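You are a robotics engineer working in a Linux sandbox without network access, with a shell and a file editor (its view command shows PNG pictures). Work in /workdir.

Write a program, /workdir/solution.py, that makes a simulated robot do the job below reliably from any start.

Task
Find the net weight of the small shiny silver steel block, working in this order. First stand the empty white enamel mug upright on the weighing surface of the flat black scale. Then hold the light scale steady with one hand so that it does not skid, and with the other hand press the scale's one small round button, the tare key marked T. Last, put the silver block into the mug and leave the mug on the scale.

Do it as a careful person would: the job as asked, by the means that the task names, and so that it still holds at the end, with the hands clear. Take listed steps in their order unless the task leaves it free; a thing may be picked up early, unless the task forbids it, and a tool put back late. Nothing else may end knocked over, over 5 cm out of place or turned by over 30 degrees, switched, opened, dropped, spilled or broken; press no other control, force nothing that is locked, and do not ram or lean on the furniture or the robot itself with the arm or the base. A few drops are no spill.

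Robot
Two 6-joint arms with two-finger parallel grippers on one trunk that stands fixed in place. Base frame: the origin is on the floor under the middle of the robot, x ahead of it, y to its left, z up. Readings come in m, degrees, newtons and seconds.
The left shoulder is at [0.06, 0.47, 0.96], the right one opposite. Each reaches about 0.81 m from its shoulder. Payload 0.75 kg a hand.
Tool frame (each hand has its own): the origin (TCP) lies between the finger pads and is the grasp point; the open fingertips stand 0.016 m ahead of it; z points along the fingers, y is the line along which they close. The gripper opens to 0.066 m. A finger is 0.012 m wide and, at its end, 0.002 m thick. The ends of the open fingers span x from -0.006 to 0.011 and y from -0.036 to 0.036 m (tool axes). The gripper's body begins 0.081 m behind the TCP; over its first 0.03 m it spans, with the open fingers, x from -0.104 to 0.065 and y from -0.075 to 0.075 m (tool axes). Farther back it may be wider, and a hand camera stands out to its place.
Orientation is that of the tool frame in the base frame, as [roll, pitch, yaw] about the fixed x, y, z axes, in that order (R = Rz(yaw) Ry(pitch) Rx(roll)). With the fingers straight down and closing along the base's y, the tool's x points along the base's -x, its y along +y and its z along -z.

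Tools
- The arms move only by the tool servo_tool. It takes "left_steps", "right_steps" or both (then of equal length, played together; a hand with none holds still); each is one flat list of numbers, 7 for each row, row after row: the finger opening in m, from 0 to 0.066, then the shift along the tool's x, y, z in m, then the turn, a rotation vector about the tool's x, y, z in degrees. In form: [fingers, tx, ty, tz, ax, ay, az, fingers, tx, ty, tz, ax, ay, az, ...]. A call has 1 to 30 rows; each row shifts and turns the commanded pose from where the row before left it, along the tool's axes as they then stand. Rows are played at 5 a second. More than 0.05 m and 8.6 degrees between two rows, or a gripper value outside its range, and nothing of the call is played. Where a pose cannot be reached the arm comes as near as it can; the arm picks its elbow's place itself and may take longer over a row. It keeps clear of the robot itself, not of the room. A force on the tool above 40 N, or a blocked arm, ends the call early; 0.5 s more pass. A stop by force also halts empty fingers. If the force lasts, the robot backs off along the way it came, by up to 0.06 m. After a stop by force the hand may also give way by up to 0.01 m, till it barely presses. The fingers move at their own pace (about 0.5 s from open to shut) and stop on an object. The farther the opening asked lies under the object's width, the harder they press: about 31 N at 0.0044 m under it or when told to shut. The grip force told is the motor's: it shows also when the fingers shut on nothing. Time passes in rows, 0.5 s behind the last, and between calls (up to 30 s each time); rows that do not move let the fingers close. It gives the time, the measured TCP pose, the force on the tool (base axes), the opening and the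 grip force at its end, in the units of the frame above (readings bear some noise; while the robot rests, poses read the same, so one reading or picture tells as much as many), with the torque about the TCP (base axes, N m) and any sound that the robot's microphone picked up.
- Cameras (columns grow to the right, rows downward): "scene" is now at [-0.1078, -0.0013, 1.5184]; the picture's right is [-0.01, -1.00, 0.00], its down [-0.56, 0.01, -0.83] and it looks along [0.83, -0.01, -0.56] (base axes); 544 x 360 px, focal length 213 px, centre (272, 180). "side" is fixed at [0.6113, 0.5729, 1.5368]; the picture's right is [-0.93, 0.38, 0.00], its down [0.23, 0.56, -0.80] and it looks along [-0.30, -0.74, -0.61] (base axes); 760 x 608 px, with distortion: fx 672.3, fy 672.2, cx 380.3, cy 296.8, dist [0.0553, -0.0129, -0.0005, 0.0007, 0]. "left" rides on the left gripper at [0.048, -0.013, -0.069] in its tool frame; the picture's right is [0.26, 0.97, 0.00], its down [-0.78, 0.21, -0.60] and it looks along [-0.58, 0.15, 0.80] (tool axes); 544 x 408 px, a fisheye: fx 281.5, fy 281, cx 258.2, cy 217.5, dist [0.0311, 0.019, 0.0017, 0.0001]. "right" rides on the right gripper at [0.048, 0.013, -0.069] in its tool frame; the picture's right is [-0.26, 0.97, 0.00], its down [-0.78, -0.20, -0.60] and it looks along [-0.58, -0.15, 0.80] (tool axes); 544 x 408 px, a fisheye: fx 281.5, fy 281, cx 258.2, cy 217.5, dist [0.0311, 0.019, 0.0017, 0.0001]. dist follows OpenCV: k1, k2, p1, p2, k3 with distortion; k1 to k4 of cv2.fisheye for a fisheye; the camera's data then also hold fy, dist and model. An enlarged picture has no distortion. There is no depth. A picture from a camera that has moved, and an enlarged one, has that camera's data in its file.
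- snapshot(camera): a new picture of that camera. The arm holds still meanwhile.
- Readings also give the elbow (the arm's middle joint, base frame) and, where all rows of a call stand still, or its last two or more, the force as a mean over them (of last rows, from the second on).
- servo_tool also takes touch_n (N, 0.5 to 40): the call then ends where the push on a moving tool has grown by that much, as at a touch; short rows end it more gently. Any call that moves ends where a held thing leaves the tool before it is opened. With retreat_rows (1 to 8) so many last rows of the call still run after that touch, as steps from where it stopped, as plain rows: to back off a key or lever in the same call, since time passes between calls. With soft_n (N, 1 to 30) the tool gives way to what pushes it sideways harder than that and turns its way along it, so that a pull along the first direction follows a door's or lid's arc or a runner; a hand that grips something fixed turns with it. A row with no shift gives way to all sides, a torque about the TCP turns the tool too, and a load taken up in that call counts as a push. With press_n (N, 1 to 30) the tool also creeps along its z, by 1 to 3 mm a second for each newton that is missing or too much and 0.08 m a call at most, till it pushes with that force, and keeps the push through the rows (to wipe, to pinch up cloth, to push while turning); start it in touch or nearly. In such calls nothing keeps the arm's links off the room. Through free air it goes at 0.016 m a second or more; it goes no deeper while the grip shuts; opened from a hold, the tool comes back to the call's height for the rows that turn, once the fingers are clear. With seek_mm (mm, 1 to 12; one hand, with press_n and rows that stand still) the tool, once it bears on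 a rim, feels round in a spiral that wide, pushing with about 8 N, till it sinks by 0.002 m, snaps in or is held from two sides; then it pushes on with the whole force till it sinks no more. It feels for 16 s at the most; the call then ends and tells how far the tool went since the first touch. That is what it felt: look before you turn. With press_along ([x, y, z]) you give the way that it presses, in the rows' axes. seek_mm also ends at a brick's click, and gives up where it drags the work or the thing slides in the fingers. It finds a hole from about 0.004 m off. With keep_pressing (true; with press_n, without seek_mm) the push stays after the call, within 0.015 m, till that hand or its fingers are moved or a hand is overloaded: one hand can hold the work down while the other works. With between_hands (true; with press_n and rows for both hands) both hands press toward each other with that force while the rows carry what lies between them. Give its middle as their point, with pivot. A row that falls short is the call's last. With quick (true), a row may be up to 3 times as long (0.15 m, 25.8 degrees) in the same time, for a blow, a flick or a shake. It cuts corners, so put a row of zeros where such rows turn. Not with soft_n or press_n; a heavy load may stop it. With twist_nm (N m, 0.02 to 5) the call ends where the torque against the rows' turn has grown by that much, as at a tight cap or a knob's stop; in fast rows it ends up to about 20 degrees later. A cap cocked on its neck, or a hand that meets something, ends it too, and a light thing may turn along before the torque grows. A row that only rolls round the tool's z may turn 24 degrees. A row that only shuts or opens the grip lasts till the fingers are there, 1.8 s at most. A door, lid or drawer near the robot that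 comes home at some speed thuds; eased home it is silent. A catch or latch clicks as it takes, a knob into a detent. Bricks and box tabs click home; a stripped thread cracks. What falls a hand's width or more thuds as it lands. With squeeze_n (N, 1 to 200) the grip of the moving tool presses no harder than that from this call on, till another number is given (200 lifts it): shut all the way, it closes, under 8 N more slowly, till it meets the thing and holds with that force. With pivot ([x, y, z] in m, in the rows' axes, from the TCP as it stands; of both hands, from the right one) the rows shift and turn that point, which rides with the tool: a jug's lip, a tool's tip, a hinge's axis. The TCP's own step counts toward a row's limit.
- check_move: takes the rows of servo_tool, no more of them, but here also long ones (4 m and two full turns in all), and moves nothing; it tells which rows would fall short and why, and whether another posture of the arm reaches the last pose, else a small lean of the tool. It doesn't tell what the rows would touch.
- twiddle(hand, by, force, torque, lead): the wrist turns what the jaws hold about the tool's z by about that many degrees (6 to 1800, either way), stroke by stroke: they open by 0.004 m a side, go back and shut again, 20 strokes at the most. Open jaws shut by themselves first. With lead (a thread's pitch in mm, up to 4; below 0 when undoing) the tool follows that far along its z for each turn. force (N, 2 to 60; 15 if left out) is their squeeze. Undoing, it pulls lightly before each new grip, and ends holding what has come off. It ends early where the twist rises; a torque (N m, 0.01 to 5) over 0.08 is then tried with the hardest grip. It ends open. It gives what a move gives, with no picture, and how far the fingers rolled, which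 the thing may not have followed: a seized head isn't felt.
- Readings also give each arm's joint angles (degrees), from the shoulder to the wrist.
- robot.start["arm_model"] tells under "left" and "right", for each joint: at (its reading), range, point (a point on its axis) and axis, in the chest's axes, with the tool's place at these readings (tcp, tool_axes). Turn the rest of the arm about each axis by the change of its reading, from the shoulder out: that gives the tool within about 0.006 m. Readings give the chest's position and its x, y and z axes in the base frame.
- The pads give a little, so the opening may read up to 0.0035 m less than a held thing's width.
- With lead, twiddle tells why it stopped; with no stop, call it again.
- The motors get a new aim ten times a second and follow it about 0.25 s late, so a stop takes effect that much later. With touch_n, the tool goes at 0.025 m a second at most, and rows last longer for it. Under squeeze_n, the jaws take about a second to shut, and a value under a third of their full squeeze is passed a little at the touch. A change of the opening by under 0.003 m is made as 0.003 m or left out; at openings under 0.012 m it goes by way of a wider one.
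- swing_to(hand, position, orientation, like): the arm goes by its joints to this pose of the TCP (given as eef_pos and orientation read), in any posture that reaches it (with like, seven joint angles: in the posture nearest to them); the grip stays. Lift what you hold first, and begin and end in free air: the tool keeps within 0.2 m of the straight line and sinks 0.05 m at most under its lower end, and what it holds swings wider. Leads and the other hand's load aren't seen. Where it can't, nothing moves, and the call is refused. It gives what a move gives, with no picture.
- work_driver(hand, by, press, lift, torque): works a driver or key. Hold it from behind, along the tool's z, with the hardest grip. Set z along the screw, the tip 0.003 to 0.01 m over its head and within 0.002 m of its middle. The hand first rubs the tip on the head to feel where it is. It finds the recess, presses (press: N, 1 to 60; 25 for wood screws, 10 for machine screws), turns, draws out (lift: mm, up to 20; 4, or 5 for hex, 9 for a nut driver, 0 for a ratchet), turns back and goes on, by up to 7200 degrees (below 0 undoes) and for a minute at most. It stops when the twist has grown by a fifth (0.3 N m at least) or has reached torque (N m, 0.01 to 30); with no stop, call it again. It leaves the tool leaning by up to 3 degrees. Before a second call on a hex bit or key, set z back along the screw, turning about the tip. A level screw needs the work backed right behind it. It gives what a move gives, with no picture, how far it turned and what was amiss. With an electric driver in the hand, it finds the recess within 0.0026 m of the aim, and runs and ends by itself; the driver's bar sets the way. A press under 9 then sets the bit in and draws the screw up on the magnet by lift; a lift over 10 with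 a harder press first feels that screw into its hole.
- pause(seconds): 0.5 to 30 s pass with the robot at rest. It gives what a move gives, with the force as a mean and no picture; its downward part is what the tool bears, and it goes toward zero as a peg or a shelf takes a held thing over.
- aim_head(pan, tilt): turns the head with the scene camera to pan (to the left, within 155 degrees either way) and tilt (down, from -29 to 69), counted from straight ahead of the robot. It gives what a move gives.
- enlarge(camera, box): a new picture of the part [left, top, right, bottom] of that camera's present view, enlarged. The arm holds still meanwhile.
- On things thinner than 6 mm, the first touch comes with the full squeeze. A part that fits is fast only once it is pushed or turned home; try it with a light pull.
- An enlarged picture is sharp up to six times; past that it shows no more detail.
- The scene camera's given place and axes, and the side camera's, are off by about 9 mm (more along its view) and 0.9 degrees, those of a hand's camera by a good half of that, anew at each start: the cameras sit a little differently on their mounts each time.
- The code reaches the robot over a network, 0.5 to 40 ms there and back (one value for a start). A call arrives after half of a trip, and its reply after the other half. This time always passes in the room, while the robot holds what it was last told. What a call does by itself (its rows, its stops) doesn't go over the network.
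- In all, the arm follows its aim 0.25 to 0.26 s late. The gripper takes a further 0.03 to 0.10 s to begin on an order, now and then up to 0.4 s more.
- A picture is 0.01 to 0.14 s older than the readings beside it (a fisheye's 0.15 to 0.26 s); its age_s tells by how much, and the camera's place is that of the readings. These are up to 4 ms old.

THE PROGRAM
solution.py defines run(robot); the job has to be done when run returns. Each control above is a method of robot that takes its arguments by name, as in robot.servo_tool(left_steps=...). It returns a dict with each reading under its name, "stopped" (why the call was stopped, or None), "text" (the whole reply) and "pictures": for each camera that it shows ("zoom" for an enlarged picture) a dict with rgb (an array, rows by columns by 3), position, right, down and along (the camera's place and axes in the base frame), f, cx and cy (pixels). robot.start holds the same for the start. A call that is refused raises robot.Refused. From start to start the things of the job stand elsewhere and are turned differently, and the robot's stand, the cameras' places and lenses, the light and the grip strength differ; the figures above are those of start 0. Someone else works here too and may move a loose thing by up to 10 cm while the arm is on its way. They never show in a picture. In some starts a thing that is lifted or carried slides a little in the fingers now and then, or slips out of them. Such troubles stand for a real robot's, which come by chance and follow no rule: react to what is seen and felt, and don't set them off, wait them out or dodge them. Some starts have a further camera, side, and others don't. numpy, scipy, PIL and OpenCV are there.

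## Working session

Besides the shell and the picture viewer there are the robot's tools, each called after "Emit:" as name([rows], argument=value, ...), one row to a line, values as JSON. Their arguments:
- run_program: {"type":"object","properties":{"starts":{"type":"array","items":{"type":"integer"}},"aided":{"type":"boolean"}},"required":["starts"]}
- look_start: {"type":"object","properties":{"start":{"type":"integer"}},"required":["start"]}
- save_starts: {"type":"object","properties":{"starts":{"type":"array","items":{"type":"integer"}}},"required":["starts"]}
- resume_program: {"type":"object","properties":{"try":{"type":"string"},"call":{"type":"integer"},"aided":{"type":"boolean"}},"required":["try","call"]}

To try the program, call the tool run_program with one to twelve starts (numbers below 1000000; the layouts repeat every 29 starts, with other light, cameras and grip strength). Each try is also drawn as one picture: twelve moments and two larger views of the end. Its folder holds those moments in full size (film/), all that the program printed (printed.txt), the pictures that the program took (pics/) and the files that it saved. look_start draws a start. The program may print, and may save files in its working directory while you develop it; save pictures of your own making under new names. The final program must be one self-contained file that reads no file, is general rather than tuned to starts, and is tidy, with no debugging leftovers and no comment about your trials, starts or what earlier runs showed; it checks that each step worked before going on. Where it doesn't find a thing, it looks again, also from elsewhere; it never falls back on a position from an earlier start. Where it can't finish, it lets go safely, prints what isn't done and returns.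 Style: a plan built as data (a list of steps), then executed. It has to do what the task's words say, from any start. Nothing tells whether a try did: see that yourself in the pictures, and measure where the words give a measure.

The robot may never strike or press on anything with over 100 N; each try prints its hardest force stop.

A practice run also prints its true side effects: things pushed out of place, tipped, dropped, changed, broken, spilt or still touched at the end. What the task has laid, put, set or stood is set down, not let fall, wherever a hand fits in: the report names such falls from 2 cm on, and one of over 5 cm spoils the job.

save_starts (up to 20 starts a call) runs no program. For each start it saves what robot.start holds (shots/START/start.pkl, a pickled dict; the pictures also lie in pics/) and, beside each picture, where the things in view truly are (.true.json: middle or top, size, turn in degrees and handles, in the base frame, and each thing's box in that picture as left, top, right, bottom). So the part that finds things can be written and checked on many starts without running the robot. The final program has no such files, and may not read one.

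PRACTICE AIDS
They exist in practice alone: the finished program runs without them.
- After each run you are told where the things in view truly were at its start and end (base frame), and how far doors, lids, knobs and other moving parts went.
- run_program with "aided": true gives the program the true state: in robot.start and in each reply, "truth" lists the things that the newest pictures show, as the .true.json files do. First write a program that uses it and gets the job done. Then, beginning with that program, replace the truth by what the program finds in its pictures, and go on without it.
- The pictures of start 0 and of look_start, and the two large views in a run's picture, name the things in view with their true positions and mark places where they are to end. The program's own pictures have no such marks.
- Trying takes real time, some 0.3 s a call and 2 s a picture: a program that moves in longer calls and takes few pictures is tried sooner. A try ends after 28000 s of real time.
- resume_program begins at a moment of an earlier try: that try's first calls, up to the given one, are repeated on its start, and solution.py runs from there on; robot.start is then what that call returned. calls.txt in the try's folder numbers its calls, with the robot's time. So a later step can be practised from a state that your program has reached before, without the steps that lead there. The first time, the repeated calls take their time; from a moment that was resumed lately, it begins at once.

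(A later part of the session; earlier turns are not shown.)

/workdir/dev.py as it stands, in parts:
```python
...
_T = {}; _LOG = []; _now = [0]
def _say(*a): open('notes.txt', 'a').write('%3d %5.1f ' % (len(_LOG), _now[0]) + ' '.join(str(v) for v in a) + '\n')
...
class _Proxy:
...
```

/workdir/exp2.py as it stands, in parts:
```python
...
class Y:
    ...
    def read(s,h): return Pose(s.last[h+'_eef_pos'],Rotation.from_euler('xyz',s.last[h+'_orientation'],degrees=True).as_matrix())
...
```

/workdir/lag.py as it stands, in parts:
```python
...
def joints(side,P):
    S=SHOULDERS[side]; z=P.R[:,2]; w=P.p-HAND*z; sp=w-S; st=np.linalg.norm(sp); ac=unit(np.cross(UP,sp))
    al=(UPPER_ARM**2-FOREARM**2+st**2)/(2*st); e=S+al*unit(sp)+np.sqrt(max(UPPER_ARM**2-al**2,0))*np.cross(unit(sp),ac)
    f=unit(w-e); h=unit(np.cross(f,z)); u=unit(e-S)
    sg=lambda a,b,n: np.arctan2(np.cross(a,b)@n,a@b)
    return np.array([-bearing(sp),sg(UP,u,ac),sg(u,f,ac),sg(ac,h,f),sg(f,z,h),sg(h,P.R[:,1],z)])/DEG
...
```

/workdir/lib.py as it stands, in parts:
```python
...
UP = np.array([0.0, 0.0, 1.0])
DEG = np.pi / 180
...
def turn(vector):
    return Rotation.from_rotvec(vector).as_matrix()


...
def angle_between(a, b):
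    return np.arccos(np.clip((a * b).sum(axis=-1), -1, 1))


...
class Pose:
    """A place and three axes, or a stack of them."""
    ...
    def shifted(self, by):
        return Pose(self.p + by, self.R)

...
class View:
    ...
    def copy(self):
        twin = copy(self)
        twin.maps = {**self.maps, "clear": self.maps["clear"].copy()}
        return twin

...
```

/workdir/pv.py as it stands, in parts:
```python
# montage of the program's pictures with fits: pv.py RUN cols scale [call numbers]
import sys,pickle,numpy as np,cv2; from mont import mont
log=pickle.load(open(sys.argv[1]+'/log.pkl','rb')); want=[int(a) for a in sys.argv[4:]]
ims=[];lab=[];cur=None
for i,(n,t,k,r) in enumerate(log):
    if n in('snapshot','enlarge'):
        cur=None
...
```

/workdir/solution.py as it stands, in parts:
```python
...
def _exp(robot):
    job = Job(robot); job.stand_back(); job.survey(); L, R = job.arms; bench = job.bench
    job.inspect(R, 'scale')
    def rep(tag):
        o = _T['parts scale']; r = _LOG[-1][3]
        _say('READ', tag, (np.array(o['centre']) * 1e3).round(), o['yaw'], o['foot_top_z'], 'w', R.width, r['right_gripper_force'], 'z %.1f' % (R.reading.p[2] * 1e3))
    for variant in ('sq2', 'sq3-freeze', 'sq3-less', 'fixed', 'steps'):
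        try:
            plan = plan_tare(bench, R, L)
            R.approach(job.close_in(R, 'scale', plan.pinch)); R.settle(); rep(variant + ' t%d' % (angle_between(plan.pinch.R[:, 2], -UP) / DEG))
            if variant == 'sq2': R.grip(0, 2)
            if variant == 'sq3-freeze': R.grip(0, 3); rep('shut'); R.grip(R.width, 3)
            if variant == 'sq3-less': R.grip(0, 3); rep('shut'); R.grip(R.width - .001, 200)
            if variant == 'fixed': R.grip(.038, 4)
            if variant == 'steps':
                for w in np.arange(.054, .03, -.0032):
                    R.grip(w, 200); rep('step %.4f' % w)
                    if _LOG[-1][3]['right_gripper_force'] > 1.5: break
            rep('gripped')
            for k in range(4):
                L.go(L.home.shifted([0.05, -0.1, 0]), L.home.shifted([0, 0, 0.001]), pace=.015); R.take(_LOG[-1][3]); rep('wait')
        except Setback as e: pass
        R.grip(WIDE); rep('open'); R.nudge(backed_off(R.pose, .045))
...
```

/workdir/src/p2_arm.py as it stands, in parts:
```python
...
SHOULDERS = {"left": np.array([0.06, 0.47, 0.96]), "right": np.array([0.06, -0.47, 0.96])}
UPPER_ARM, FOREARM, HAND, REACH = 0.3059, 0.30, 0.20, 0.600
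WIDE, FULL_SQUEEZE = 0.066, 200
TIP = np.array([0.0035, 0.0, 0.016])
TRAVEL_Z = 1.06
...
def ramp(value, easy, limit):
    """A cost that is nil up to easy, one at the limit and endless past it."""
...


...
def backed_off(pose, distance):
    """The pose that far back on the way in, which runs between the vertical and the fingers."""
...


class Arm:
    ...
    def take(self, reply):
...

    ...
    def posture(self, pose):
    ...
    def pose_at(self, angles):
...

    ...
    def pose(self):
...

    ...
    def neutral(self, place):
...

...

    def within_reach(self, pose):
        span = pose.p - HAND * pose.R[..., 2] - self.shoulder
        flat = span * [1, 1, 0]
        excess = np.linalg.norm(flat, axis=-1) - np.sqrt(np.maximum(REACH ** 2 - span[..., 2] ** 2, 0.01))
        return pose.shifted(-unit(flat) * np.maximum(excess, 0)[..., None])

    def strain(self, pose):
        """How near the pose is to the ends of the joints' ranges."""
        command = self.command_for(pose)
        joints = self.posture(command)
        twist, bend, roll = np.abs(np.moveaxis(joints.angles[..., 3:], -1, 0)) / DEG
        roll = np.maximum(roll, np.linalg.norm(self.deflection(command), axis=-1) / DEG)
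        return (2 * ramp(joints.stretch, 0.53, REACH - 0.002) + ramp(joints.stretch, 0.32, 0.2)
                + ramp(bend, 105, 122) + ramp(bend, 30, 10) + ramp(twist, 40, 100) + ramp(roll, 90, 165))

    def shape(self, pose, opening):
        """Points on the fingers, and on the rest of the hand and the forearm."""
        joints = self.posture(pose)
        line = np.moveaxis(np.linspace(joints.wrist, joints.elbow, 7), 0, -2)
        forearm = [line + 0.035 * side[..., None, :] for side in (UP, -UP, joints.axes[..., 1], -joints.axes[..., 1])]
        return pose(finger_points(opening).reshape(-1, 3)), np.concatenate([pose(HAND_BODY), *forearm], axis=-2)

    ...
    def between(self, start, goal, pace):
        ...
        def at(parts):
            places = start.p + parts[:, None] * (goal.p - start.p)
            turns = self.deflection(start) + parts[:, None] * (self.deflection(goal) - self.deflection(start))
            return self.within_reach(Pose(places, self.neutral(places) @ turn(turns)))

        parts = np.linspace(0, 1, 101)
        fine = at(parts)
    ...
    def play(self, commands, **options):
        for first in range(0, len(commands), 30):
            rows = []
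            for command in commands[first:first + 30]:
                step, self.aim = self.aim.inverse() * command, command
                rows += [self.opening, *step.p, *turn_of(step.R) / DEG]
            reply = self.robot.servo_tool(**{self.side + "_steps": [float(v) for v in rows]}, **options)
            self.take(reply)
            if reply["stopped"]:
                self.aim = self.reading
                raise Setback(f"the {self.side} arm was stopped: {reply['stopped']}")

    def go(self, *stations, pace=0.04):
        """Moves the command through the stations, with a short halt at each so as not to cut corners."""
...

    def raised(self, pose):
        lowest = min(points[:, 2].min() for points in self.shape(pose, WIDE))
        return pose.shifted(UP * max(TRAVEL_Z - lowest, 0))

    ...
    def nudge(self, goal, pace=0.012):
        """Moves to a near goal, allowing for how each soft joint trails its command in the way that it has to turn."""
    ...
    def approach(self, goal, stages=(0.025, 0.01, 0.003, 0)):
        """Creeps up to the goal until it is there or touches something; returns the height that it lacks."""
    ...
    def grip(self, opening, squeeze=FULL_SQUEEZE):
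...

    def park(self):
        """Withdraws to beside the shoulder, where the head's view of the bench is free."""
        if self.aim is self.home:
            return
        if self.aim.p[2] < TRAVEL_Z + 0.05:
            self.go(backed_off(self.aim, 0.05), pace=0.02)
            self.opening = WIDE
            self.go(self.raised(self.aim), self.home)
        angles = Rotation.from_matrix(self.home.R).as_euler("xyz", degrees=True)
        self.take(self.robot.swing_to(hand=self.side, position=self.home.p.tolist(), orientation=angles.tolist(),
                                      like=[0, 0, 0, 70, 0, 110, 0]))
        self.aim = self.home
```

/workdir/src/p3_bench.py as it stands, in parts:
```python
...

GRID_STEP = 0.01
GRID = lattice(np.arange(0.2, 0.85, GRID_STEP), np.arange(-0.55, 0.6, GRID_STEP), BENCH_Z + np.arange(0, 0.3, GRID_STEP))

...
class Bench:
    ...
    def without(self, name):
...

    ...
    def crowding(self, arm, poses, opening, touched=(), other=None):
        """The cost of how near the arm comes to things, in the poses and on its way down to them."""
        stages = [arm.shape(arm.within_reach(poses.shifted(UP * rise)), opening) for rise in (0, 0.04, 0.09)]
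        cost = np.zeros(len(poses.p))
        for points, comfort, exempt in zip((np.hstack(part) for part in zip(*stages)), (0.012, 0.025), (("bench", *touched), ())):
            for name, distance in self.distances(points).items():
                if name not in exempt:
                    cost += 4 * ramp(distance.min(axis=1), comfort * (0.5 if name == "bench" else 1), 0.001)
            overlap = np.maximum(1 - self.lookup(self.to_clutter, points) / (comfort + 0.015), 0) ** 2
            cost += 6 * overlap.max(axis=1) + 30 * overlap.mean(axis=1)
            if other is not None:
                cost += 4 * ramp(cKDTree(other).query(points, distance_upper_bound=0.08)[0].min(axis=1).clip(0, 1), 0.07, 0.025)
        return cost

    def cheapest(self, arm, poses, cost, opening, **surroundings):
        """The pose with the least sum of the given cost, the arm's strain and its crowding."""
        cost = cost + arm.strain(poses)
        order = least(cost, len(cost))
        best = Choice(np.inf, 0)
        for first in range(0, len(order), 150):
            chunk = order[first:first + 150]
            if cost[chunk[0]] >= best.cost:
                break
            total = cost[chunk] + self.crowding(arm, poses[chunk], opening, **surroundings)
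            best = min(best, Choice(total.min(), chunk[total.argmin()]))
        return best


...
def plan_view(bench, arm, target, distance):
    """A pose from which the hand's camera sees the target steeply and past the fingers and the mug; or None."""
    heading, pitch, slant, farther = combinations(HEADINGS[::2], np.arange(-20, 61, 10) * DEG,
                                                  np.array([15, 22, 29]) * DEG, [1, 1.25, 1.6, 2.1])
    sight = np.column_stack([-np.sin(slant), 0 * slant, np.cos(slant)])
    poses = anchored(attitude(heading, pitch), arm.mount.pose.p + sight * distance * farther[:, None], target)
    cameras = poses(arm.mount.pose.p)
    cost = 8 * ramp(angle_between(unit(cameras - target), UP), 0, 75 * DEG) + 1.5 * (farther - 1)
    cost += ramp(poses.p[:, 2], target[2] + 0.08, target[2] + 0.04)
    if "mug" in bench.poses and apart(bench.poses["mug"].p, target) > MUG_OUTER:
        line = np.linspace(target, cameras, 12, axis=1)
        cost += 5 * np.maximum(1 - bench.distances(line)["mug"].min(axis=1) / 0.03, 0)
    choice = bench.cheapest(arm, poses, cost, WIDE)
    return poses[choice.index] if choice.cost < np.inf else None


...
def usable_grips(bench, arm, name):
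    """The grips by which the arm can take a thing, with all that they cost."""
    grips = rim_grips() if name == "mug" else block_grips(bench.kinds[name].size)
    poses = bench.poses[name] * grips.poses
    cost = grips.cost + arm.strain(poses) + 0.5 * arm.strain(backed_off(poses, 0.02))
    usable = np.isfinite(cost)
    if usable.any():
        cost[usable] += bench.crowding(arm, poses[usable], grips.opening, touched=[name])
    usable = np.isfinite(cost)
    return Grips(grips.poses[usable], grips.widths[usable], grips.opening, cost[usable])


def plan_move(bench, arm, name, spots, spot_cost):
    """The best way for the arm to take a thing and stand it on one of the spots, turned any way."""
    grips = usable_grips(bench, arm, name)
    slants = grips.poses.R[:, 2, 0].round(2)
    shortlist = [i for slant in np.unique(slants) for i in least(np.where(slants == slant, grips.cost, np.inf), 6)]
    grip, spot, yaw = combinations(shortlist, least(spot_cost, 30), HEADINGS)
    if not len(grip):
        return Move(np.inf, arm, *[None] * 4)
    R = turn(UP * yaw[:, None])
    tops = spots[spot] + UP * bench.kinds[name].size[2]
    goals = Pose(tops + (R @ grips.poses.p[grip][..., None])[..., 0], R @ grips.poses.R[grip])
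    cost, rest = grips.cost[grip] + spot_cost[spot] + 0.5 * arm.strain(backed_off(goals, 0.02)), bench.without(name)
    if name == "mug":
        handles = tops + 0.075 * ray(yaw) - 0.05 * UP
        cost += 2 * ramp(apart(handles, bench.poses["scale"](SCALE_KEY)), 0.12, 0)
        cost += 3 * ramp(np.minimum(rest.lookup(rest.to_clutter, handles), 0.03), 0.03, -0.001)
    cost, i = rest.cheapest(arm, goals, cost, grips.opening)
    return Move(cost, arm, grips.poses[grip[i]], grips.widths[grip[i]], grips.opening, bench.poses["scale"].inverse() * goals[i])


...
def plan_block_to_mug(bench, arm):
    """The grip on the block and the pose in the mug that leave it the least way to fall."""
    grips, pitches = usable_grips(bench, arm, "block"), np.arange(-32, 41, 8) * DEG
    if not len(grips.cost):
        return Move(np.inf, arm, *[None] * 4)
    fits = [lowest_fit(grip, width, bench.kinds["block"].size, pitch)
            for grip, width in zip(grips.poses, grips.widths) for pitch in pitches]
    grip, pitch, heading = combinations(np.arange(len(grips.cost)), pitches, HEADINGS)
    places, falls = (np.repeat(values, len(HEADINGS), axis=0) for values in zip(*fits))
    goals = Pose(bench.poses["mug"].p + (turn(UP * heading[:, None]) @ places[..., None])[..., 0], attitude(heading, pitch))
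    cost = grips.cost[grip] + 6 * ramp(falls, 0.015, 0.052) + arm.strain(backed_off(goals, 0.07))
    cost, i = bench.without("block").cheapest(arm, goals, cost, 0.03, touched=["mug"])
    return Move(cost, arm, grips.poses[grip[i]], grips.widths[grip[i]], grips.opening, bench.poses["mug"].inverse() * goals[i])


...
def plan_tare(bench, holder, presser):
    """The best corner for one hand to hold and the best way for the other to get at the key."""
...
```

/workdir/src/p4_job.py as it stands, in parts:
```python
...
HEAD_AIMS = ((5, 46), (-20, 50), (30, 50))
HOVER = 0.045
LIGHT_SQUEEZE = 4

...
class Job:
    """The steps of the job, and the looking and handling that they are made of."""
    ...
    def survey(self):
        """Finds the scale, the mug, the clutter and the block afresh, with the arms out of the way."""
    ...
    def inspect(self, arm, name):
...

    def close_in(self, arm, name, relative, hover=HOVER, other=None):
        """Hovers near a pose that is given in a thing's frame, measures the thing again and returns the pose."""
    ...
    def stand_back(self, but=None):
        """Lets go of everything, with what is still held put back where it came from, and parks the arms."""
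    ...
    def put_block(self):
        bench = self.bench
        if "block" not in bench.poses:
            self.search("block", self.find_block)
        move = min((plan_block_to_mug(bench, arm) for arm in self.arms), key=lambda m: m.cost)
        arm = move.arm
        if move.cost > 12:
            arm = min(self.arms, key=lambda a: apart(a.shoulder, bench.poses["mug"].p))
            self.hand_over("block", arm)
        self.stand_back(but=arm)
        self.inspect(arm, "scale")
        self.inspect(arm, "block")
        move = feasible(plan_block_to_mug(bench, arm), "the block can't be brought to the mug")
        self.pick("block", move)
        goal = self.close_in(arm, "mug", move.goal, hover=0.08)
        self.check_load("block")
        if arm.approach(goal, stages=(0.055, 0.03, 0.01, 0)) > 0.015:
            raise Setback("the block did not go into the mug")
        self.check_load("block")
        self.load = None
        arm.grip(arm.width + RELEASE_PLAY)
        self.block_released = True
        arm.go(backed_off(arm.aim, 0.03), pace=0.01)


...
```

Emit:
run_program(starts=[4,19], aided=true)

```text
start 4: the program crashed; ended at 70 s after 42 calls; force stops 1, the hardest at 40 N; side effects: none; picture: runs/015_start4/film.png
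truly, at the start (base frame, m): enamel mug middle [0.407, -0.09, 0.94], turned 138.0 degrees; parts scale pan top [0.472, 0.112, 0.918], turned -173.0 degrees; parts scale middle [0.47, 0.13, 0.909], turned -173.0 degrees; hydraulic shop press middle [-2.18, -0.52, 0.765], turned 90.0 degrees; parts scale tare button middle [0.405, 0.209, 0.919], slid to -0.0 (shut 0.0, open 0.002); steel spacer block middle [0.339, 0.158, 0.907], turned 97.0 degrees; tinned lug on a board middle [0.4, -0.42, 0.911], turned -90.0 degrees; wire splice with sleeve middle [0.4, -0.6, 0.907], turned 100.0 degrees; dial gauge plunger middle [0.55, -0.34, 1.054], slid to -0.0 (shut 0.0, open 0.03); solder spool middle [0.5, -0.453, 0.914], turned -90.0 degrees; dial gauge stand middle [0.563, -0.34, 0.995], turned -90.0 degrees; finishing rag middle [0.533, 0.314, 0.902], its own corners [[0.613, 0.278, 0.901], [0.609, 0.278, 0.903], [0.46, 0.281, 0.901], [0.457, 0.284, 0.901]], 55% lying open; powder coated bracket middle [0.34, 0.5, 0.917], turned 100.0 degrees; tapper spindle middle [0.46, -0.86, 1.06], slid to 0.0 (shut 0.0, open 0.012)
truly, at the end (base frame, m): enamel mug middle [0.407, -0.09, 0.94], turned 138.0 degrees; parts scale pan top [0.472, 0.112, 0.918], turned -173.0 degrees; parts scale middle [0.47, 0.13, 0.909], turned -173.0 degrees; hydraulic shop press middle [-2.18, -0.52, 0.765], turned 90.0 degrees; parts scale tare button middle [0.405, 0.209, 0.919], slid to -0.0 (shut 0.0, open 0.002); steel spacer block middle [0.339, 0.158, 0.907], turned 97.0 degrees; powder coated bracket middle [0.34, 0.5, 0.917], turned 100.0 degrees; paint shaker switch middle [0.654, 0.06, 0.929], turned to -0.0 degrees (shut 0.0, open 50.0); gummed carburetor middle [0.42, 0.6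, 0.926], turned 105.0 degrees; soldering iron lead middle [0.624, -0.194, 0.906]; tape drawer middle [0.476, 0.252, 0.765], slid to 0.0 (shut 0.0, open 0.328); finishing rag middle [0.533, 0.314, 0.902], its own corners [[0.613, 0.278, 0.901], [0.609, 0.278, 0.903], [0.46, 0.281, 0.901], [0.457, 0.284, 0.901]], 55% lying open; screwdriver drawer middle [0.476, -0.253, 0.765], slid to -0.0 (shut 0.0, open 0.328); dial gauge plunger middle [0.55, -0.34, 1.054], slid to -0.0 (shut 0.0, open 0.03); paint shaker middle [0.773, 0.12, 0.935], turned -90.0 degrees; paint shaker cradle middle [0.78, 0.12, 1.001], turned to -40.0 degrees (shut -40.0, open 40.0)
truly, parts that move: parts scale tare button slides from 0 (shut) to 2 (open) mm: -0 at the start, -0 to -0 on the way, -0 at the end; dial gauge plunger slides from 0 (shut) to 30 (open) mm: -0 at the start, -0 to -0 on the way, -0 at the end; tapper spindle slides from 0 (shut) to 12 (open) mm: 0 at the start, 0 to 0 on the way, 0 at the end; paint shaker switch turns from 0 (shut) to 50 (open) degrees: -0 at the start, -0 to -0 on the way, -0 at the end; paint shaker cradle turns from -40 (shut) to 40 (open) degrees: -40 at the start, -40 to -40 on the way, -40 at the end; tape drawer slides from 0 (shut) to 328 (open) mm: 0 at the start, 0 to 0 on the way, 0 at the end; screwdriver drawer slides from 0 (shut) to 328 (open) mm: -0 at the start, -0 to -0 on the way, -0 at the end
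Traceback (most recent call last):
  File "solution.py", line 1304, in run
    try: _exp(_Proxy(robot))
         ~~~~^^^^^^^^^^^^^^^
  File "solution.py", line 1292, in _exp
    if variant == 'sq3-less': R.grip(0, 3); rep('shut'); R.grip(R.width - .001, 200)
                                                         ~~~~~~^^^^^^^^^^^^^^^^^^^^^
  File "solution.py", line 1244, in g
    out = f(*a, **k); after(out, *a, **k); return out
  File "solution.py", line 592, in grip
    self.play([self.aim] * (3 if squeeze == FULL_SQUEEZE else 7), **options)
    ~~~~~~~~~^^^^^^^^^^^^^^^^^^^^^^^^^^^^^^^^^^^^^^^^^^^^^^^^^^^^^^^^^^^^^^^
  File "solution.py", line 536, in play
    reply = self.robot.servo_tool(**{self.side + "_steps": [float(v) for v in rows]}, **options)
  File "solution.py", line 1232, in g
    try: r = f(**k)
             ~^^^^^
Refused: -0.001 is not a number from 0 to 0.066

start 19: the program crashed; ended at 28 s after 21 calls; force stops 0; side effects: scale is still touched; scale does not stay where it was left; picture: runs/015_start19/film.png
truly, at the start (base frame, m): enamel mug middle [0.372, -0.02, 0.94], turned 142.0 degrees; parts scale pan top [0.524, 0.17, 0.918], turned 176.0 degrees; parts scale middle [0.525, 0.188, 0.909], turned 176.0 degrees; hydraulic shop press middle [-2.18, -0.47, 0.765], turned 90.0 degrees; parts scale tare button middle [0.476, 0.278, 0.919], slid to -0.0 (shut 0.0, open 0.002); steel spacer block middle [0.382, 0.159, 0.907], turned -145.0 degrees; wire splice with sleeve middle [0.4, -0.55, 0.907], turned 100.0 degrees; tinned lug on a board middle [0.4, -0.37, 0.911], turned -90.0 degrees; dial gauge plunger middle [0.55, -0.29, 1.054], slid to -0.0 (shut 0.0, open 0.03); solder spool middle [0.5, -0.403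, 0.914], turned -90.0 degrees; tapper spindle middle [0.46, -0.81, 1.06], slid to 0.0 (shut 0.0, open 0.012); dial gauge stand middle [0.563, -0.29, 0.995], turned -90.0 degrees; finishing rag middle [0.533, 0.364, 0.902], its own corners [[0.613, 0.328, 0.901], [0.609, 0.328, 0.903], [0.46, 0.331, 0.901], [0.457, 0.334, 0.901]], 55% lying open; powder coated bracket middle [0.34, 0.55, 0.917], turned 100.0 degrees
truly, at the end (base frame, m): enamel mug middle [0.372, -0.02, 0.94], turned 142.0 degrees; parts scale pan top [0.525, 0.172, 0.921], turned 176.0 degrees; parts scale middle [0.526, 0.19, 0.911], turned 176.0 degrees; hydraulic shop press middle [-2.18, -0.47, 0.765], turned 90.0 degrees; parts scale tare button middle [0.478, 0.28, 0.92], slid to -0.0 (shut 0.0, open 0.002); steel spacer block middle [0.382, 0.159, 0.907], turned -145.0 degrees; paint shaker switch middle [0.654, 0.11, 0.929], turned to -0.0 degrees (shut 0.0, open 50.0); tape drawer middle [0.476, 0.302, 0.765], slid to 0.0 (shut 0.0, open 0.328); powder coated bracket middle [0.34, 0.55, 0.917], turned 100.0 degrees; finishing rag middle [0.533, 0.364, 0.902], its own corners [[0.613, 0.328, 0.901], [0.609, 0.328, 0.903], [0.46, 0.331, 0.901], [0.457, 0.334, 0.901]], 55% lying open; soldering iron lead middle [0.624, -0.144, 0.906]; gummed carburetor middle [0.42, 0.65, 0.926], turned 105.0 degrees; screwdriver drawer middle [0.476, -0.203, 0.765], slid to -0.0 (shut 0.0, open 0.328); paint shaker middle [0.773, 0.17, 0.935], turned -90.0 degrees; paint shaker cradle middle [0.78, 0.17, 1.001], turned to -40.0 degrees (shut -40.0, open 40.0); dial gauge stand middle [0.563, -0.29, 0.995], turned -90.0 degrees
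truly, parts that move: parts scale tare button slides from 0 (shut) to 2 (open) mm: -0 at the start, -0 to -0 on the way, -0 at the end; dial gauge plunger slides from 0 (shut) to 30 (open) mm: -0 at the start, -0 to -0 on the way, -0 at the end; tapper spindle slides from 0 (shut) to 12 (open) mm: 0 at the start, 0 to 0 on the way, 0 at the end; paint shaker switch turns from 0 (shut) to 50 (open) degrees: -0 at the start, -0 to -0 on the way, -0 at the end; screwdriver drawer slides from 0 (shut) to 328 (open) mm: -0 at the start, -0 to -0 on the way, -0 at the end; paint shaker cradle turns from -40 (shut) to 40 (open) degrees: -40 at the start, -40 to -40 on the way, -40 at the end; tape drawer slides from 0 (shut) to 328 (open) mm: 0 at the start, 0 to 0 on the way, 0 at the end
Traceback (most recent call last):
  File "solution.py", line 1304, in run
    try: _exp(_Proxy(robot))
         ~~~~^^^^^^^^^^^^^^^
  File "solution.py", line 1300, in _exp
    L.go(L.home.shifted([0.05, -0.1, 0]), L.home.shifted([0, 0, 0.001]), pace=.015); R.take(_LOG[-1][3]); rep('wait')
    ~~~~^^^^^^^^^^^^^^^^^^^^^^^^^^^^^^^^^^^^^^^^^^^^^^^^^^^^^^^^^^^^^^^^^^^^^^^^^^^
  File "solution.py", line 547, in go
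    self.play(commands)
    ~~~~~~~~~^^^^^^^^^^
  File "solution.py", line 536, in play
    reply = self.robot.servo_tool(**{self.side + "_steps": [float(v) for v in rows]}, **options)
  File "solution.py", line 1232, in g
    try: r = f(**k)
             ~^^^^^
Refused: 0.0661 is not a number from 0 to 0.066
```

```bash
cd /workdir && for d in runs/015_*; do echo $d; grep -E 'READ|SETB' $d/notes.txt | sed -E 's/ +/ /g; s/READ //' | cut -c1-120; done
```

```text
runs/015_start19
 27 21.1 sq2 t30 [525. 188. 909.] 176.0 [0.9, 0.918] w 0.0661 0.1 z 924.3
 28 27.9 gripped [526. 190. 911.] 176.0 [0.899, 0.923] w 0.0395 1.4 z 927.4
runs/015_start4
 28 23.4 SETBACK the right arm was stopped: stopped in row 2 (right hand): the force on the tool passed its limit at 40 
 29 24.5 open [470. 130. 909.] -173.0 [0.9, 0.918] w 0.0659 0.0 z 922.6
 37 31.1 sq3-freeze t9 [470. 130. 909.] -173.0 [0.9, 0.918] w 0.0659 0.0 z 992.3
 38 36.8 shut [470. 130. 909.] -173.0 [0.9, 0.918] w 0.0 0.0 z 991.0
 39 38.7 gripped [470. 130. 909.] -173.0 [0.9, 0.918] w 0.0 0.0 z 991.1
 40 43.0 wait [470. 130. 909.] -173.0 [0.9, 0.918] w 0.0 0.1 z 991.5
 41 47.2 wait [470. 130. 909.] -173.0 [0.9, 0.918] w 0.0 0.0 z 994.1
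 42 51.3 wait [470. 130. 909.] -173.0 [0.9, 0.918] w 0.0 0.0 z 995.6
 43 55.6 wait [470. 130. 909.] -173.0 [0.9, 0.918] w 0.0 0.1 z 996.6
 44 57.1 open [470. 130. 909.] -173.0 [0.9, 0.918] w 0.0658 0.1 z 993.8
 52 63.9 sq3-less t9 [470. 130. 909.] -173.0 [0.9, 0.918] w 0.0658 0.0 z 983.8
 53 69.8 shut [470. 130. 909.] -173.0 [0.9, 0.918] w 0.0 9.3 z 985.3
```

```bash
cd /workdir && ./nv runs/015_start4 9 38 | grep -v locate; python3 - <<'E'
import pickle,numpy as np
log=pickle.load(open('runs/015_start4/log.pkl','rb'))
for i in (26,27):
    n,t,k,r=log[i]; print(i+1,n,np.array(k['right_steps']).reshape(-1,7).round(4)); print(r['text'][:900])
E
```

```text
 9 4.0 SURVEY scale [ 1.9 11.4 0. ] -0.4 mug [ 0.7 8.9 -0.1] -2.0 block [ 1.8 11.9 0.7] -1.4 end 1.0
 11 10.2 nudge r miss [-1. 1.3 -7.9] sag [ 1.6 2.4 -31.9] rot [-0.9 0.6 0.1] F [18.9, 23.9, 4.9] w 0.0659
 11 10.2 travel r[t39 r-9 s0.557] [ 433.3 52. 1020.5] sag [ 1.6 2.4 -31.9] rot [-0.9 0.6 0.1]
 14 11.2 lean r seen [ 1.2 1.7 -2.3] sd [0.1 0.2 0.1] offs [-0.1 -0. 0.7 -0.1 1.8]
 15 11.2 MEASURE r scale scale [-1.2 3.3 0.3] 0.5 mug [-2.4 0.8 0.3] -2.0 block [-1.3 3.8 1. ] -1.4
 17 15.2 nudge r miss [-4.1 -6.5 0.3] sag [ 0.1 -2. -10.1] rot [ 0. 0.1 -0.2] F [-8.2, -12.8, -1.4] w 0.0659
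 17 15.2 travel r[t10 r2 s0.607] [407.8 24.9 971.4] sag [ 0.1 -2. -10.1] rot [ 0. 0.1 -0.2]
 20 16.2 lean r seen [-0.2 -0.2 -0.4] sd [0.2 0.3 0.2] offs [-0.1 -0. 0.5 -0.1 2. ]
 21 16.2 MEASURE r scale scale [-3.8 3. -0.1] 0.7 mug [-4.9 0.5 -0.2] -2.0 block [-3.8 3.5 0.6] -1.4
 22 17.6 nudge r miss [-1. -1.3 -5.4] sag [ 0.4 -2.6 -8.1] rot [-0.3 0.1 0.1] F [-17.2, -24.9, -5.7] w 0.0659
 23 18.5 nudge r miss [-1.2 -0.2 -2.8] sag [-0.1 -1.7 -4.9] rot [-0.3 0.3 0.1] F [4.9, 5.9, 6.8] w 0.0659
 24 19.4 nudge r miss [-0.6 1.1 1.3] sag [ -0.9 -0.9 -20.1] rot [0. 0. 0.1] F [15.0, 22.5, 5.0] w 0.0659
 25 20.4 nudge r miss [-0.8 0.8 -2.5] sag [ -1.7 -0.1 -22.5] rot [-0.1 0.2 0.1] F [16.6, 24.1, 3.6] w 0.0659
 26 21.3 nudge r miss [-0.4 0.8 -4.4] sag [ -2. 0.8 -26.9] rot [-0.2 0.1 0. ] F [19.0, 28.1, 4.7] w 0.0659
 27 22.2 nudge r miss [-2.3 -3. -5.2] sag [ -1.7 1.4 -31.2] rot [-1. 0.8 0.1] F [21.0, 30.6, 1.8] w 0.0659
 28 23.4 !! servo_tool stopped in row 2 (right hand): the force on the tool passed its limit at 40 N (the readings are from after the stop); the comma
 28 23.4 SETBACK the right arm was stopped: stopped in row 2 (right hand): the force on the tool passed its limit at 40 N (the readings are from after
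 29 24.5 grip r (0.066,) w 0.0659 0.0 sag [ 0. -0.1 -0.5]
 29 24.5 READ open [470. 130. 909.] -173.0 [0.9, 0.918] w 0.0659 0.0 z 922.6
 30 26.0 nudge r miss [-2.9 -4.1 3.4] sag [ 0.3 0.4 -21.2] rot [ 0.5 -0.4 -0. ] F [-0.3, -0.5, -9.0] w 0.0659
 32 29.2 nudge r miss [-5.1 -7.9 11.7] sag [-2.3 -2.6 7.7] rot [ 0.3 -0.3 0. ] F [-16.2, -23.7, -6.8] w 0.0659
 32 29.2 travel r[t10 r2 s0.605] [405.8 24.3 971. ] sag [-2.3 -2.6 7.7] rot [ 0.3 -0.3 0. ]
 35 30.2 lean r seen [ 0. -0.2 0.1] sd [0.2 0.3 0.2] offs [-0.1 -0. 0.5 -0.1 2. ]
 36 30.2 MEASURE r scale scale [-3.5 3.2 -0.3] 0.7 mug [-3.2 4.3 -1. ] -2.0 block [-3.5 3.6 0.4] -1.4
 37 31.1 READ sq3-freeze t9 [470. 130. 909.] -173.0 [0.9, 0.918] w 0.0659 0.0 z 992.3
 38 36.8 grip r (0, 3) w 0.0 0.0 sag [ 0.7 0.4 -8.1]
 38 36.8 READ shut [470. 130. 909.] -173.0 [0.9, 0.918] w 0.0 0.0 z 991.0
27 servo_tool [[ 6.6000e-02  3.9000e-03 -0.0000e+00 -0.0000e+00  8.2000e-03  1.1163e+00
   0.0000e+00]
 [ 6.6000e-02 -2.0000e-04 -8.0000e-04 -4.4000e-03 -4.5600e-02 -2.2050e-01
   4.8000e-02]]
t: 22.2
left_eef_pos: [0.2521, 0.4702, 1.1562]
left_orientation: [180.0, -1.0, -179.8]
left_wrist_force: [4.5, 0.3, 2.4]
left_torque: [0.08, 0.07, 0.08]
left_width: 0.0659
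left_gripper_force: 0.0
left_joint angles: [-0.1, -27.6, 0.0, 97.7, 0.0, 111.0, 0.1]
left_elbow: [-0.0258, 0.47, 1.2529]
right_eef_pos: [0.4061, 0.0248, 0.921]
right_orientation: [-179.2, 8.6, -125.1]
right_wrist_force: [21.0, 30.6, 1.8]
right_torque: [0.31, -0.29, -0.05]
right_width: 0.0659
right_gripper_force: 0.1
right_joint angles: [55.3, 52.8, 0.0, 32.5, -0.9, 86.1, 0.4]
right_elbow: [0.2168, -0.244, 1.0939]
right joints allow a turn about the tool's z of: [170.0, -170.0]
chest position: [0.0001, -0.0001, 0.9599]
chest axes: [[1.0, 0.0, 0.0], [0.0, 1.0, 0.0], [0.0, 0.0, 1.0]]
head pan, tilt: [5.0, 46.0]
28 servo_tool [[ 6.60e-02 -0.00e+00  0.00e+00  0.00e+00  0.00e+00  0.00e+00  0.00e+00]
 [ 6.60e-02 -4.10e-03 -2.00e-04 -4.60e-03  5.28e-02 -1.32e+00  6.38e-02]]
t: 23.4
left_eef_pos: [0.252, 0.4704, 1.1562]
left_orientation: [180.0, -1.0, -179.8]
left_wrist_force: [-0.8, 0.9, 1.3]
left_torque: [-0.04, 0.07, -0.01]
left_width: 0.0659
left_gripper_force: 0.0
left_joint angles: [-0.1, -27.6, 0.0, 97.6, 0.0, 111.0, 0.0]
left_elbow: [-0.0258, 0.47, 1.2529]
right_eef_pos: [0.4061, 0.025, 0.9231]
right_orientation: [-179.3, 8.9, -125.1]
right_wrist_force: [11.9, 17.3, 5.7]
right_torque: [-0.39, 0.14, -0.05]
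right_width: 0.0659
right_gripper_force: 0.0
right_joint angles: [55.3, 52.5, 0.0, 32.7, -0.8, 85.9, 0.4]
right_elbow: [0.216, -0.2447, 1.095]
right joints allow a turn about the tool's z of: [170.0, -170.0]
chest position: [0.0001, -0.0001, 0.9599]
chest axes: [[1.0, 0.0, 0.0], [0.0, 1.0, 0.0], [0.0, 0.0, 1.0]]
head pan, tilt: [5.0, 46.0]
stops so far: 1, the hardest at 40 N
stopped in row 2 (right hand): the force on the tool passed its limit at 4
```

```bash
cd /workdir && cat > fstat.py <<'E'
import pickle,glob,numpy as np,sys
bins=np.array([.3,.45,.5,.53,.55,.56,.57,.58,.59,.595,.61])
print('run',bins[1:])
for f in sorted(glob.glob('runs/0*/log.pkl')):
    if int(f[5:8])<int(sys.argv[1]): continue
    mx=np.zeros(len(bins))
    for n,t,k,r in pickle.load(open(f,'rb')):
        for s in('left','right'):
            if n=='servo_tool' and s+'_steps' in k and s+'_joint angles' in r:
                fold=np.radians(r[s+'_joint angles'][3]); st=np.sqrt(.3059**2+.09+2*.3059*.3*np.cos(fold+.1974)) 
                from scipy.spatial.transform import Rotation as Ro
                R=Ro.from_euler('xyz',r[s+'_orientation'],degrees=True).as_matrix()
                st=np.linalg.norm(np.array(r[s+'_eef_pos'])-.2*R[:,2]-[.06,.47 if s=='left' else -.47,.96])
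                b=np.searchsorted(bins,st); mx[b]=max(mx[b],np.linalg.norm(r[s+'_wrist_force']))
    print(f[5:-8].ljust(14),mx[1:].round().astype(int))
E
python3 fstat.py 6
```

```text
run [0.45  0.5   0.53  0.55  0.56  0.57  0.58  0.59  0.595 0.61 ]
006_start2     [17 21  0  9  0  0  0 35  0 32]
007_start100   [17 17 17 23 28 28 19 35  0 29]
007_start101   [16 20 19 26  0 11  0 38 32 34]
007_start102   [13 20  8 23  0  8 26 36  0 35]
007_start103   [15 16  8 28 27  5 29 33  0 29]
007_start104   [13 19  0 26  9 28 28 36  9 30]
007_start105   [18  9 18  0  0  0 17 34  0 34]
007_start106   [14  8 16  0  5 33 25 33 14 15]
007_start107   [17  0  8 21  0 28  0 32  0 32]
007_start108   [15 22 10  0 13 29  0 31  0 33]
007_start109   [17 18 18 21  0  0  0 28  0 30]
007_start110   [16  0  0  0  0  0 12 34  7 22]
007_start111   [18  9 23 26 25  0  0 10  0 31]
008_start36    [16  9 20 24 25  0  0  0  0  0]
008_start7     [15 11 20 23 25  0  0  0  0  0]
009_start22    [33 30 20  0 27  7 27 29  0  0]
010_start14    [14  0 23  8 24  0  0  0  0  0]
011_start22    [17  0 25  0 23  0 28 32  0  0]
011_start51    [ 0 30 22 25 22 30  0  0  0 16]
011_start80    [15 16 23  0 24  0 30  0 32  0]
012_start1     [16 14 25 31 29 29 29  0  0  0]
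013_start0     [ 0  0  0 26 23  0  0  0  0  0]
013_start4     [ 0  0  0  0 26 23  0  0  0  0]
014_start0     [12 20 25 28 31 34 30 32 38 29]
014_start4     [20 20 26 29 28 31 29 15 10 35]
015_start19    [ 0  0  0  0  0 24  0  0 37 37]
015_start4     [14  0  0  0 31  0 28  0 19 37]
```

```bash
cd /workdir && python3 - <<'E'
p='/workdir/src/p2_arm.py'; s=open(p).read()
s=s.replace("UPPER_ARM, FOREARM, HAND, REACH = 0.3059, 0.30, 0.20, 0.600\n","UPPER_ARM, FOREARM, HAND = 0.3059, 0.30, 0.20\nEASY_REACH, FULL_REACH = 0.572, 0.600  # from the shoulder to the wrist\n")
s=s.replace('''    def within_reach(self, pose):
''','''    def within_reach(self, pose, reach=FULL_REACH):
''').replace("np.maximum(REACH ** 2 - span","np.maximum(reach ** 2 - span")
s=s.replace('''        return (2 * ramp(joints.stretch, 0.53, REACH - 0.002) + ramp(joints.stretch, 0.32, 0.2)
                + ramp(bend''','''        return (2 * ramp(joints.stretch, 0.53, FULL_REACH) + 6 * ramp(joints.stretch, EASY_REACH, FULL_REACH - 0.002)
                + ramp(joints.stretch, 0.32, 0.2) + ramp(bend''')
s=s.replace('''            return self.within_reach(Pose(places, self.neutral(places) @ turn(turns)))

        parts''','''            reach = np.interp(parts, [0, 1], [self.posture(end).stretch for end in (start, goal)])
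            return self.within_reach(Pose(places, self.neutral(places) @ turn(turns)), np.maximum(reach, EASY_REACH))

        parts''')
s=s.replace('''        return pose.shifted(UP * max(TRAVEL_Z - lowest, 0))''','''        return self.within_reach(pose.shifted(UP * max(TRAVEL_Z - lowest, 0)), EASY_REACH)''')
s=s.replace("rows += [self.opening, *step.p","rows += [np.clip(self.opening, 0, WIDE), *step.p")
s=s.replace("self.go(backed_off(self.aim, 0.05), pace=0.02)","self.nudge(backed_off(self.pose, 0.05))")
open(p,'w').write(s)
p='/workdir/src/p3_bench.py'; s=open(p).read()
s=s.replace("arm.shape(arm.within_reach(poses.shifted(UP * rise)), opening) for rise in (0, 0.04, 0.09)]","arm.shape(stage, opening) for stage in (poses, backed_off(poses, HOVER), arm.within_reach(poses.shifted(0.09 * UP), EASY_REACH))]")
s=s.replace('''        cost = cost + arm.strain(poses)
        order''','''        cost = cost + arm.effort(poses, hover)
        order''').replace("def cheapest(self, arm, poses, cost, opening, **surroundings):","def cheapest(self, arm, poses, cost, opening, hover=HOVER, **surroundings):")
s=s.replace("choice = bench.cheapest(arm, poses, cost, WIDE)","choice = bench.cheapest(arm, poses, cost, WIDE, hover=0)")
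s=s.replace("cost = grips.cost + arm.strain(poses) + 0.5 * arm.strain(backed_off(poses, 0.02))","cost = grips.cost + arm.effort(poses, HOVER)")
s=s.replace("cost, rest = grips.cost[grip] + spot_cost[spot] + 0.5 * arm.strain(backed_off(goals, 0.02)), bench.without(name)","cost, rest = grips.cost[grip] + spot_cost[spot], bench.without(name)")
s=s.replace(" + arm.strain(backed_off(goals, 0.07))","").replace('cheapest(arm, goals, cost, 0.03, touched=["mug"])','cheapest(arm, goals, cost, 0.03, hover=MUG_HOVER, touched=["mug"])')
s=s.replace('''GRID_STEP = 0.01
''','''HOVER, MUG_HOVER = 0.045, 0.08
GRID_STEP = 0.01
''')
open(p,'w').write(s)
p='/workdir/src/p4_job.py'; s=open(p).read()
s=s.replace("HOVER = 0.045\n","").replace("hover=0.08","hover=MUG_HOVER")
open(p,'w').write(s)
p='/workdir/src/p2_arm.py'; s=open(p).read()
s=s.replace('''    def shape(self, pose, opening):''','''    def effort(self, pose, hover):
        """The strain in the pose and on the way in to it."""
        return 0.7 * self.strain(pose) + 0.5 * self.strain(backed_off(pose, hover))

    def shape(self, pose, opening):''')
open(p,'w').write(s)
E
cat > e9.py <<'E'
def _exp(robot):
    job = Job(robot); job.stand_back(); job.survey(); L, R = job.arms; bench = job.bench
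    job.inspect(R, 'scale')
    def rep(tag):
        o = _T['parts scale']; r = _LOG[-1][3]
        _say('READ', tag, (np.array(o['centre']) * 1e3).round(), o['yaw'], o['foot_top_z'], 'w', R.width, r['right_gripper_force'], 'z %.1f' % (R.reading.p[2] * 1e3))
    plan = plan_tare(bench, R, L)
    goal = job.close_in(R, 'scale', plan.pinch)
    for sh, el in ((-.3, 0), (-.8, -.4), (-1.4, -.4), (-2.0, -.4), (-.8, 0), (-.3, -.4)):
        a0 = R.posture(R.reading).angles; z0 = R.reading.p.copy()
        R.go(R.pose_at(a0 + np.array([0, sh, el, 0, 0, 0]) * DEG)); z1 = R.reading.p.copy(); a1 = R.posture(R.reading).angles
        R.take(robot.pause(seconds=10)); z2 = R.reading.p.copy()
        _say('READ creep', sh, el, (z1 - z0) * 1e3, (z2 - z1) * 1e3, np.array2string((R.posture(R.reading).angles - a1) / DEG, precision=2), _LOG[-1][3]['right_wrist_force'])
    for variant in ('sq2', 'sq3-freeze', 'sq3-less', 'fixed', 'steps'):
        try:
            R.approach(job.close_in(R, 'scale', plan.pinch))
            R.go(R.pose_at(R.posture(R.reading).angles + np.array([0, -.6, -.3, 0, 0, 0]) * DEG))
            rep(variant + ' t%d' % (angle_between(plan.pinch.R[:, 2], -UP) / DEG))
            if variant == 'sq2': R.grip(0, 2)
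            if variant == 'sq3-freeze': R.grip(0, 3); rep('shut'); R.grip(R.width, 3)
            if variant == 'sq3-less': R.grip(0, 3); rep('shut'); R.grip(R.width - .001, 200)
            if variant == 'fixed': R.grip(.038, 4)
            if variant == 'steps':
                for w in np.arange(.054, .03, -.0032):
                    R.grip(w, 200); rep('step %.4f' % w)
                    if _LOG[-1][3]['right_gripper_force'] > 1.5: break
            rep('gripped')
            for k in range(3):
                L.go(L.home.shifted([0.05, -0.1, 0]), L.home.shifted([0, 0, 0.001]), pace=.015); R.take(_LOG[-1][3]); rep('wait')
        except Setback as e: pass
        R.grip(WIDE); rep('open'); R.nudge(backed_off(R.pose, .045))
def run(robot):
    try: _exp(_Proxy(robot))
    finally: _pk.dump(_LOG, open('log.pkl', 'wb'))
E
./mk dev e9.py
```

```text
1216 lib.py
```

Emit:
run_program(starts=[19], aided=true)

```text
start 19: the program crashed; ended at 15 s after 13 calls; force stops 0; side effects: none; picture: runs/016_start19/film.png
truly, at the start (base frame, m): enamel mug middle [0.372, -0.02, 0.94], turned 142.0 degrees; parts scale pan top [0.524, 0.17, 0.918], turned 176.0 degrees; parts scale middle [0.525, 0.188, 0.909], turned 176.0 degrees; hydraulic shop press middle [-2.18, -0.47, 0.765], turned 90.0 degrees; parts scale tare button middle [0.476, 0.278, 0.919], slid to -0.0 (shut 0.0, open 0.002); steel spacer block middle [0.382, 0.159, 0.907], turned -145.0 degrees; wire splice with sleeve middle [0.4, -0.55, 0.907], turned 100.0 degrees; tinned lug on a board middle [0.4, -0.37, 0.911], turned -90.0 degrees; dial gauge plunger middle [0.55, -0.29, 1.054], slid to -0.0 (shut 0.0, open 0.03); solder spool middle [0.5, -0.403, 0.914], turned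 -90.0 degrees; tapper spindle middle [0.46, -0.81, 1.06], slid to 0.0 (shut 0.0, open 0.012); dial gauge stand middle [0.563, -0.29, 0.995], turned -90.0 degrees; finishing rag middle [0.533, 0.364, 0.902], its own corners [[0.613, 0.328, 0.901], [0.609, 0.328, 0.903], [0.46, 0.331, 0.901], [0.457, 0.334, 0.901]], 55% lying open; powder coated bracket middle [0.34, 0.55, 0.917], turned 100.0 degrees
truly, at the end (base frame, m): enamel mug middle [0.372, -0.02, 0.94], turned 142.0 degrees; parts scale pan top [0.524, 0.17, 0.918], turned 176.0 degrees; parts scale middle [0.525, 0.188, 0.909], turned 176.0 degrees; hydraulic shop press middle [-2.18, -0.47, 0.765], turned 90.0 degrees; parts scale tare button middle [0.476, 0.278, 0.919], slid to -0.0 (shut 0.0, open 0.002); steel spacer block middle [0.382, 0.159, 0.907], turned -145.0 degrees; paint shaker switch middle [0.654, 0.11, 0.929], turned to -0.0 degrees (shut 0.0, open 50.0); powder coated bracket middle [0.34, 0.55, 0.917], turned 100.0 degrees; soldering iron lead middle [0.624, -0.144, 0.906]; tape drawer middle [0.476, 0.302, 0.765], slid to 0.0 (shut 0.0, open 0.328); finishing rag middle [0.533, 0.364, 0.902], its own corners [[0.613, 0.328, 0.901], [0.609, 0.328, 0.903], [0.46, 0.331, 0.901], [0.457, 0.334, 0.901]], 55% lying open; gummed carburetor middle [0.42, 0.65, 0.926], turned 105.0 degrees; screwdriver drawer middle [0.476, -0.203, 0.765], slid to -0.0 (shut 0.0, open 0.328); paint shaker middle [0.773, 0.17, 0.935], turned -90.0 degrees; paint shaker cradle middle [0.78, 0.17, 1.001], turned to -40.0 degrees (shut -40.0, open 40.0); dial gauge stand middle [0.563, -0.29, 0.995], turned -90.0 degrees
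truly, parts that move: parts scale tare button slides from 0 (shut) to 2 (open) mm: -0 at the start, -0 to -0 on the way, -0 at the end; dial gauge plunger slides from 0 (shut) to 30 (open) mm: -0 at the start, -0 to -0 on the way, -0 at the end; tapper spindle slides from 0 (shut) to 12 (open) mm: 0 at the start, 0 to 0 on the way, 0 at the end; paint shaker switch turns from 0 (shut) to 50 (open) degrees: -0 at the start, -0 to -0 on the way, -0 at the end; screwdriver drawer slides from 0 (shut) to 328 (open) mm: -0 at the start, -0 to -0 on the way, -0 at the end; paint shaker cradle turns from -40 (shut) to 40 (open) degrees: -40 at the start, -40 to -40 on the way, -40 at the end; tape drawer slides from 0 (shut) to 328 (open) mm: 0 at the start, 0 to 0 on the way, 0 at the end
Traceback (most recent call last):
  File "solution.py", line 1318, in run
    try: _exp(_Proxy(robot))
         ~~~~^^^^^^^^^^^^^^^
  File "solution.py", line 1293, in _exp
    goal = job.close_in(R, 'scale', plan.pinch)
  File "solution.py", line 1036, in close_in
    self.measure(arm, name, other)
    ~~~~~~~~~~~~^^^^^^^^^^^^^^^^^^
  File "solution.py", line 1250, in g
    out = f(*a, **k); after(out, *a, **k); return out
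  File "solution.py", line 1006, in measure
    raise Setback(f"the {name} is not where it was")
<run_path>.Setback: the scale is not where it was
```

```bash
cd /workdir && for d in runs/016_*; do echo $d; grep -E 'READ|SETB' $d/notes.txt | sed -E 's/ +/ /g; s/READ //' | cut -c1-160; done
```

```text
runs/016_start19
 21 15.2 SETBACK the scale is not where it was
```

```bash
cd /workdir && ./nv runs/016_start19 1 40; python3 pv.py runs/016_start19 2 1
```

```text
 6 4.0 locate scale 1.00 180/180 sd 1.5
 7 4.0 locate mug 1.00 88/88 sd 1.9
 8 4.0 locate mug 1.00 88/88 sd 1.9
 9 4.0 locate block 1.00 44/44 sd 1.8
 9 4.0 SURVEY scale [-1.4 3.6 0. ] 0.0 mug [-1.8 3.1 -0.2] -2.0 block [-2.8 2.8 1.2] -1.3 end 0.9
 11 10.0 nudge r miss [ 0.9 1.6 -0.1] sag [ 4.9 1.7 -32.2] rot [ 0.2 -0.3 -0. ] F [-4.2, -6.4, -11.0] w 0.0661
 11 10.0 travel r[t39 r-11 s0.564] [ 434.9 11.7 1097.6] sag [ 4.9 1.7 -32.2] rot [ 0.2 -0.3 -0. ]
 14 11.0 locate scale 1.00 180/180 sd 0.6
 14 11.0 lean r seen [-2.4 -0.3 -0.6] sd [0.1 0.2 0.1] offs [-0.1 0.9 -1.1 0.5 -0.5]
 15 11.0 locate mug None
 15 11.0 MEASURE r scale scale [-4.1 3. 5.2] 0.6 mug [-4.5 2.5 4.9] -2.0 block [-5.6 2.1 6.3] -1.3
 17 14.2 nudge r miss [-2.1 1.2 -3.5] sag [-1.4 0.2 -7. ] rot [-0.1 0.3 0.2] F [5.0, 4.5, 7.6] w 0.0661
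 17 14.2 travel r[t39 r-20 s0.560] [440.7 70.2 969.8] sag [-1.4 0.2 -7. ] rot [-0.1 0.3 0.2]
 20 15.2 locate scale None
 21 15.2 locate mug None
 21 15.2 SETBACK the scale is not where it was
```

View /tmp/b.png

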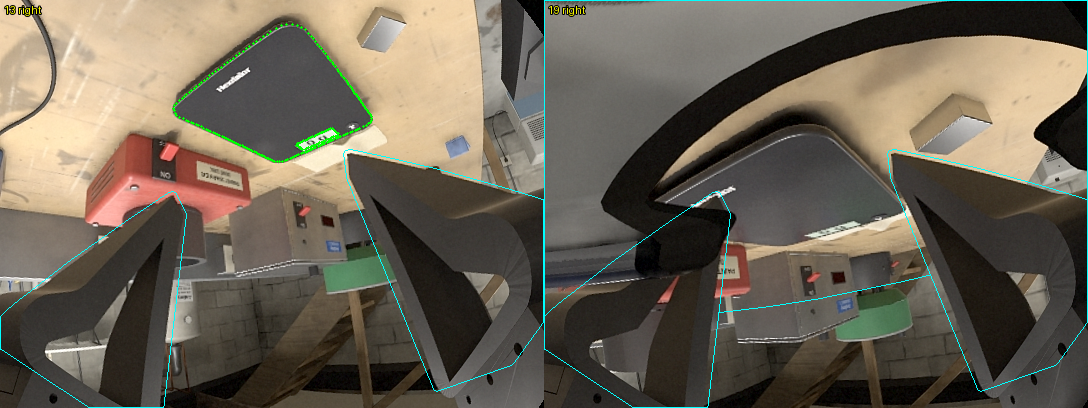

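```bash
cd /workdir && sed -i "s/    job.inspect(R, 'scale')/    job.stand_mug(); job.stand_back(); job.survey(); job.inspect(R, 'scale')/" e9.py && ./mk dev e9.py
```

```text
1216 lib.py
```

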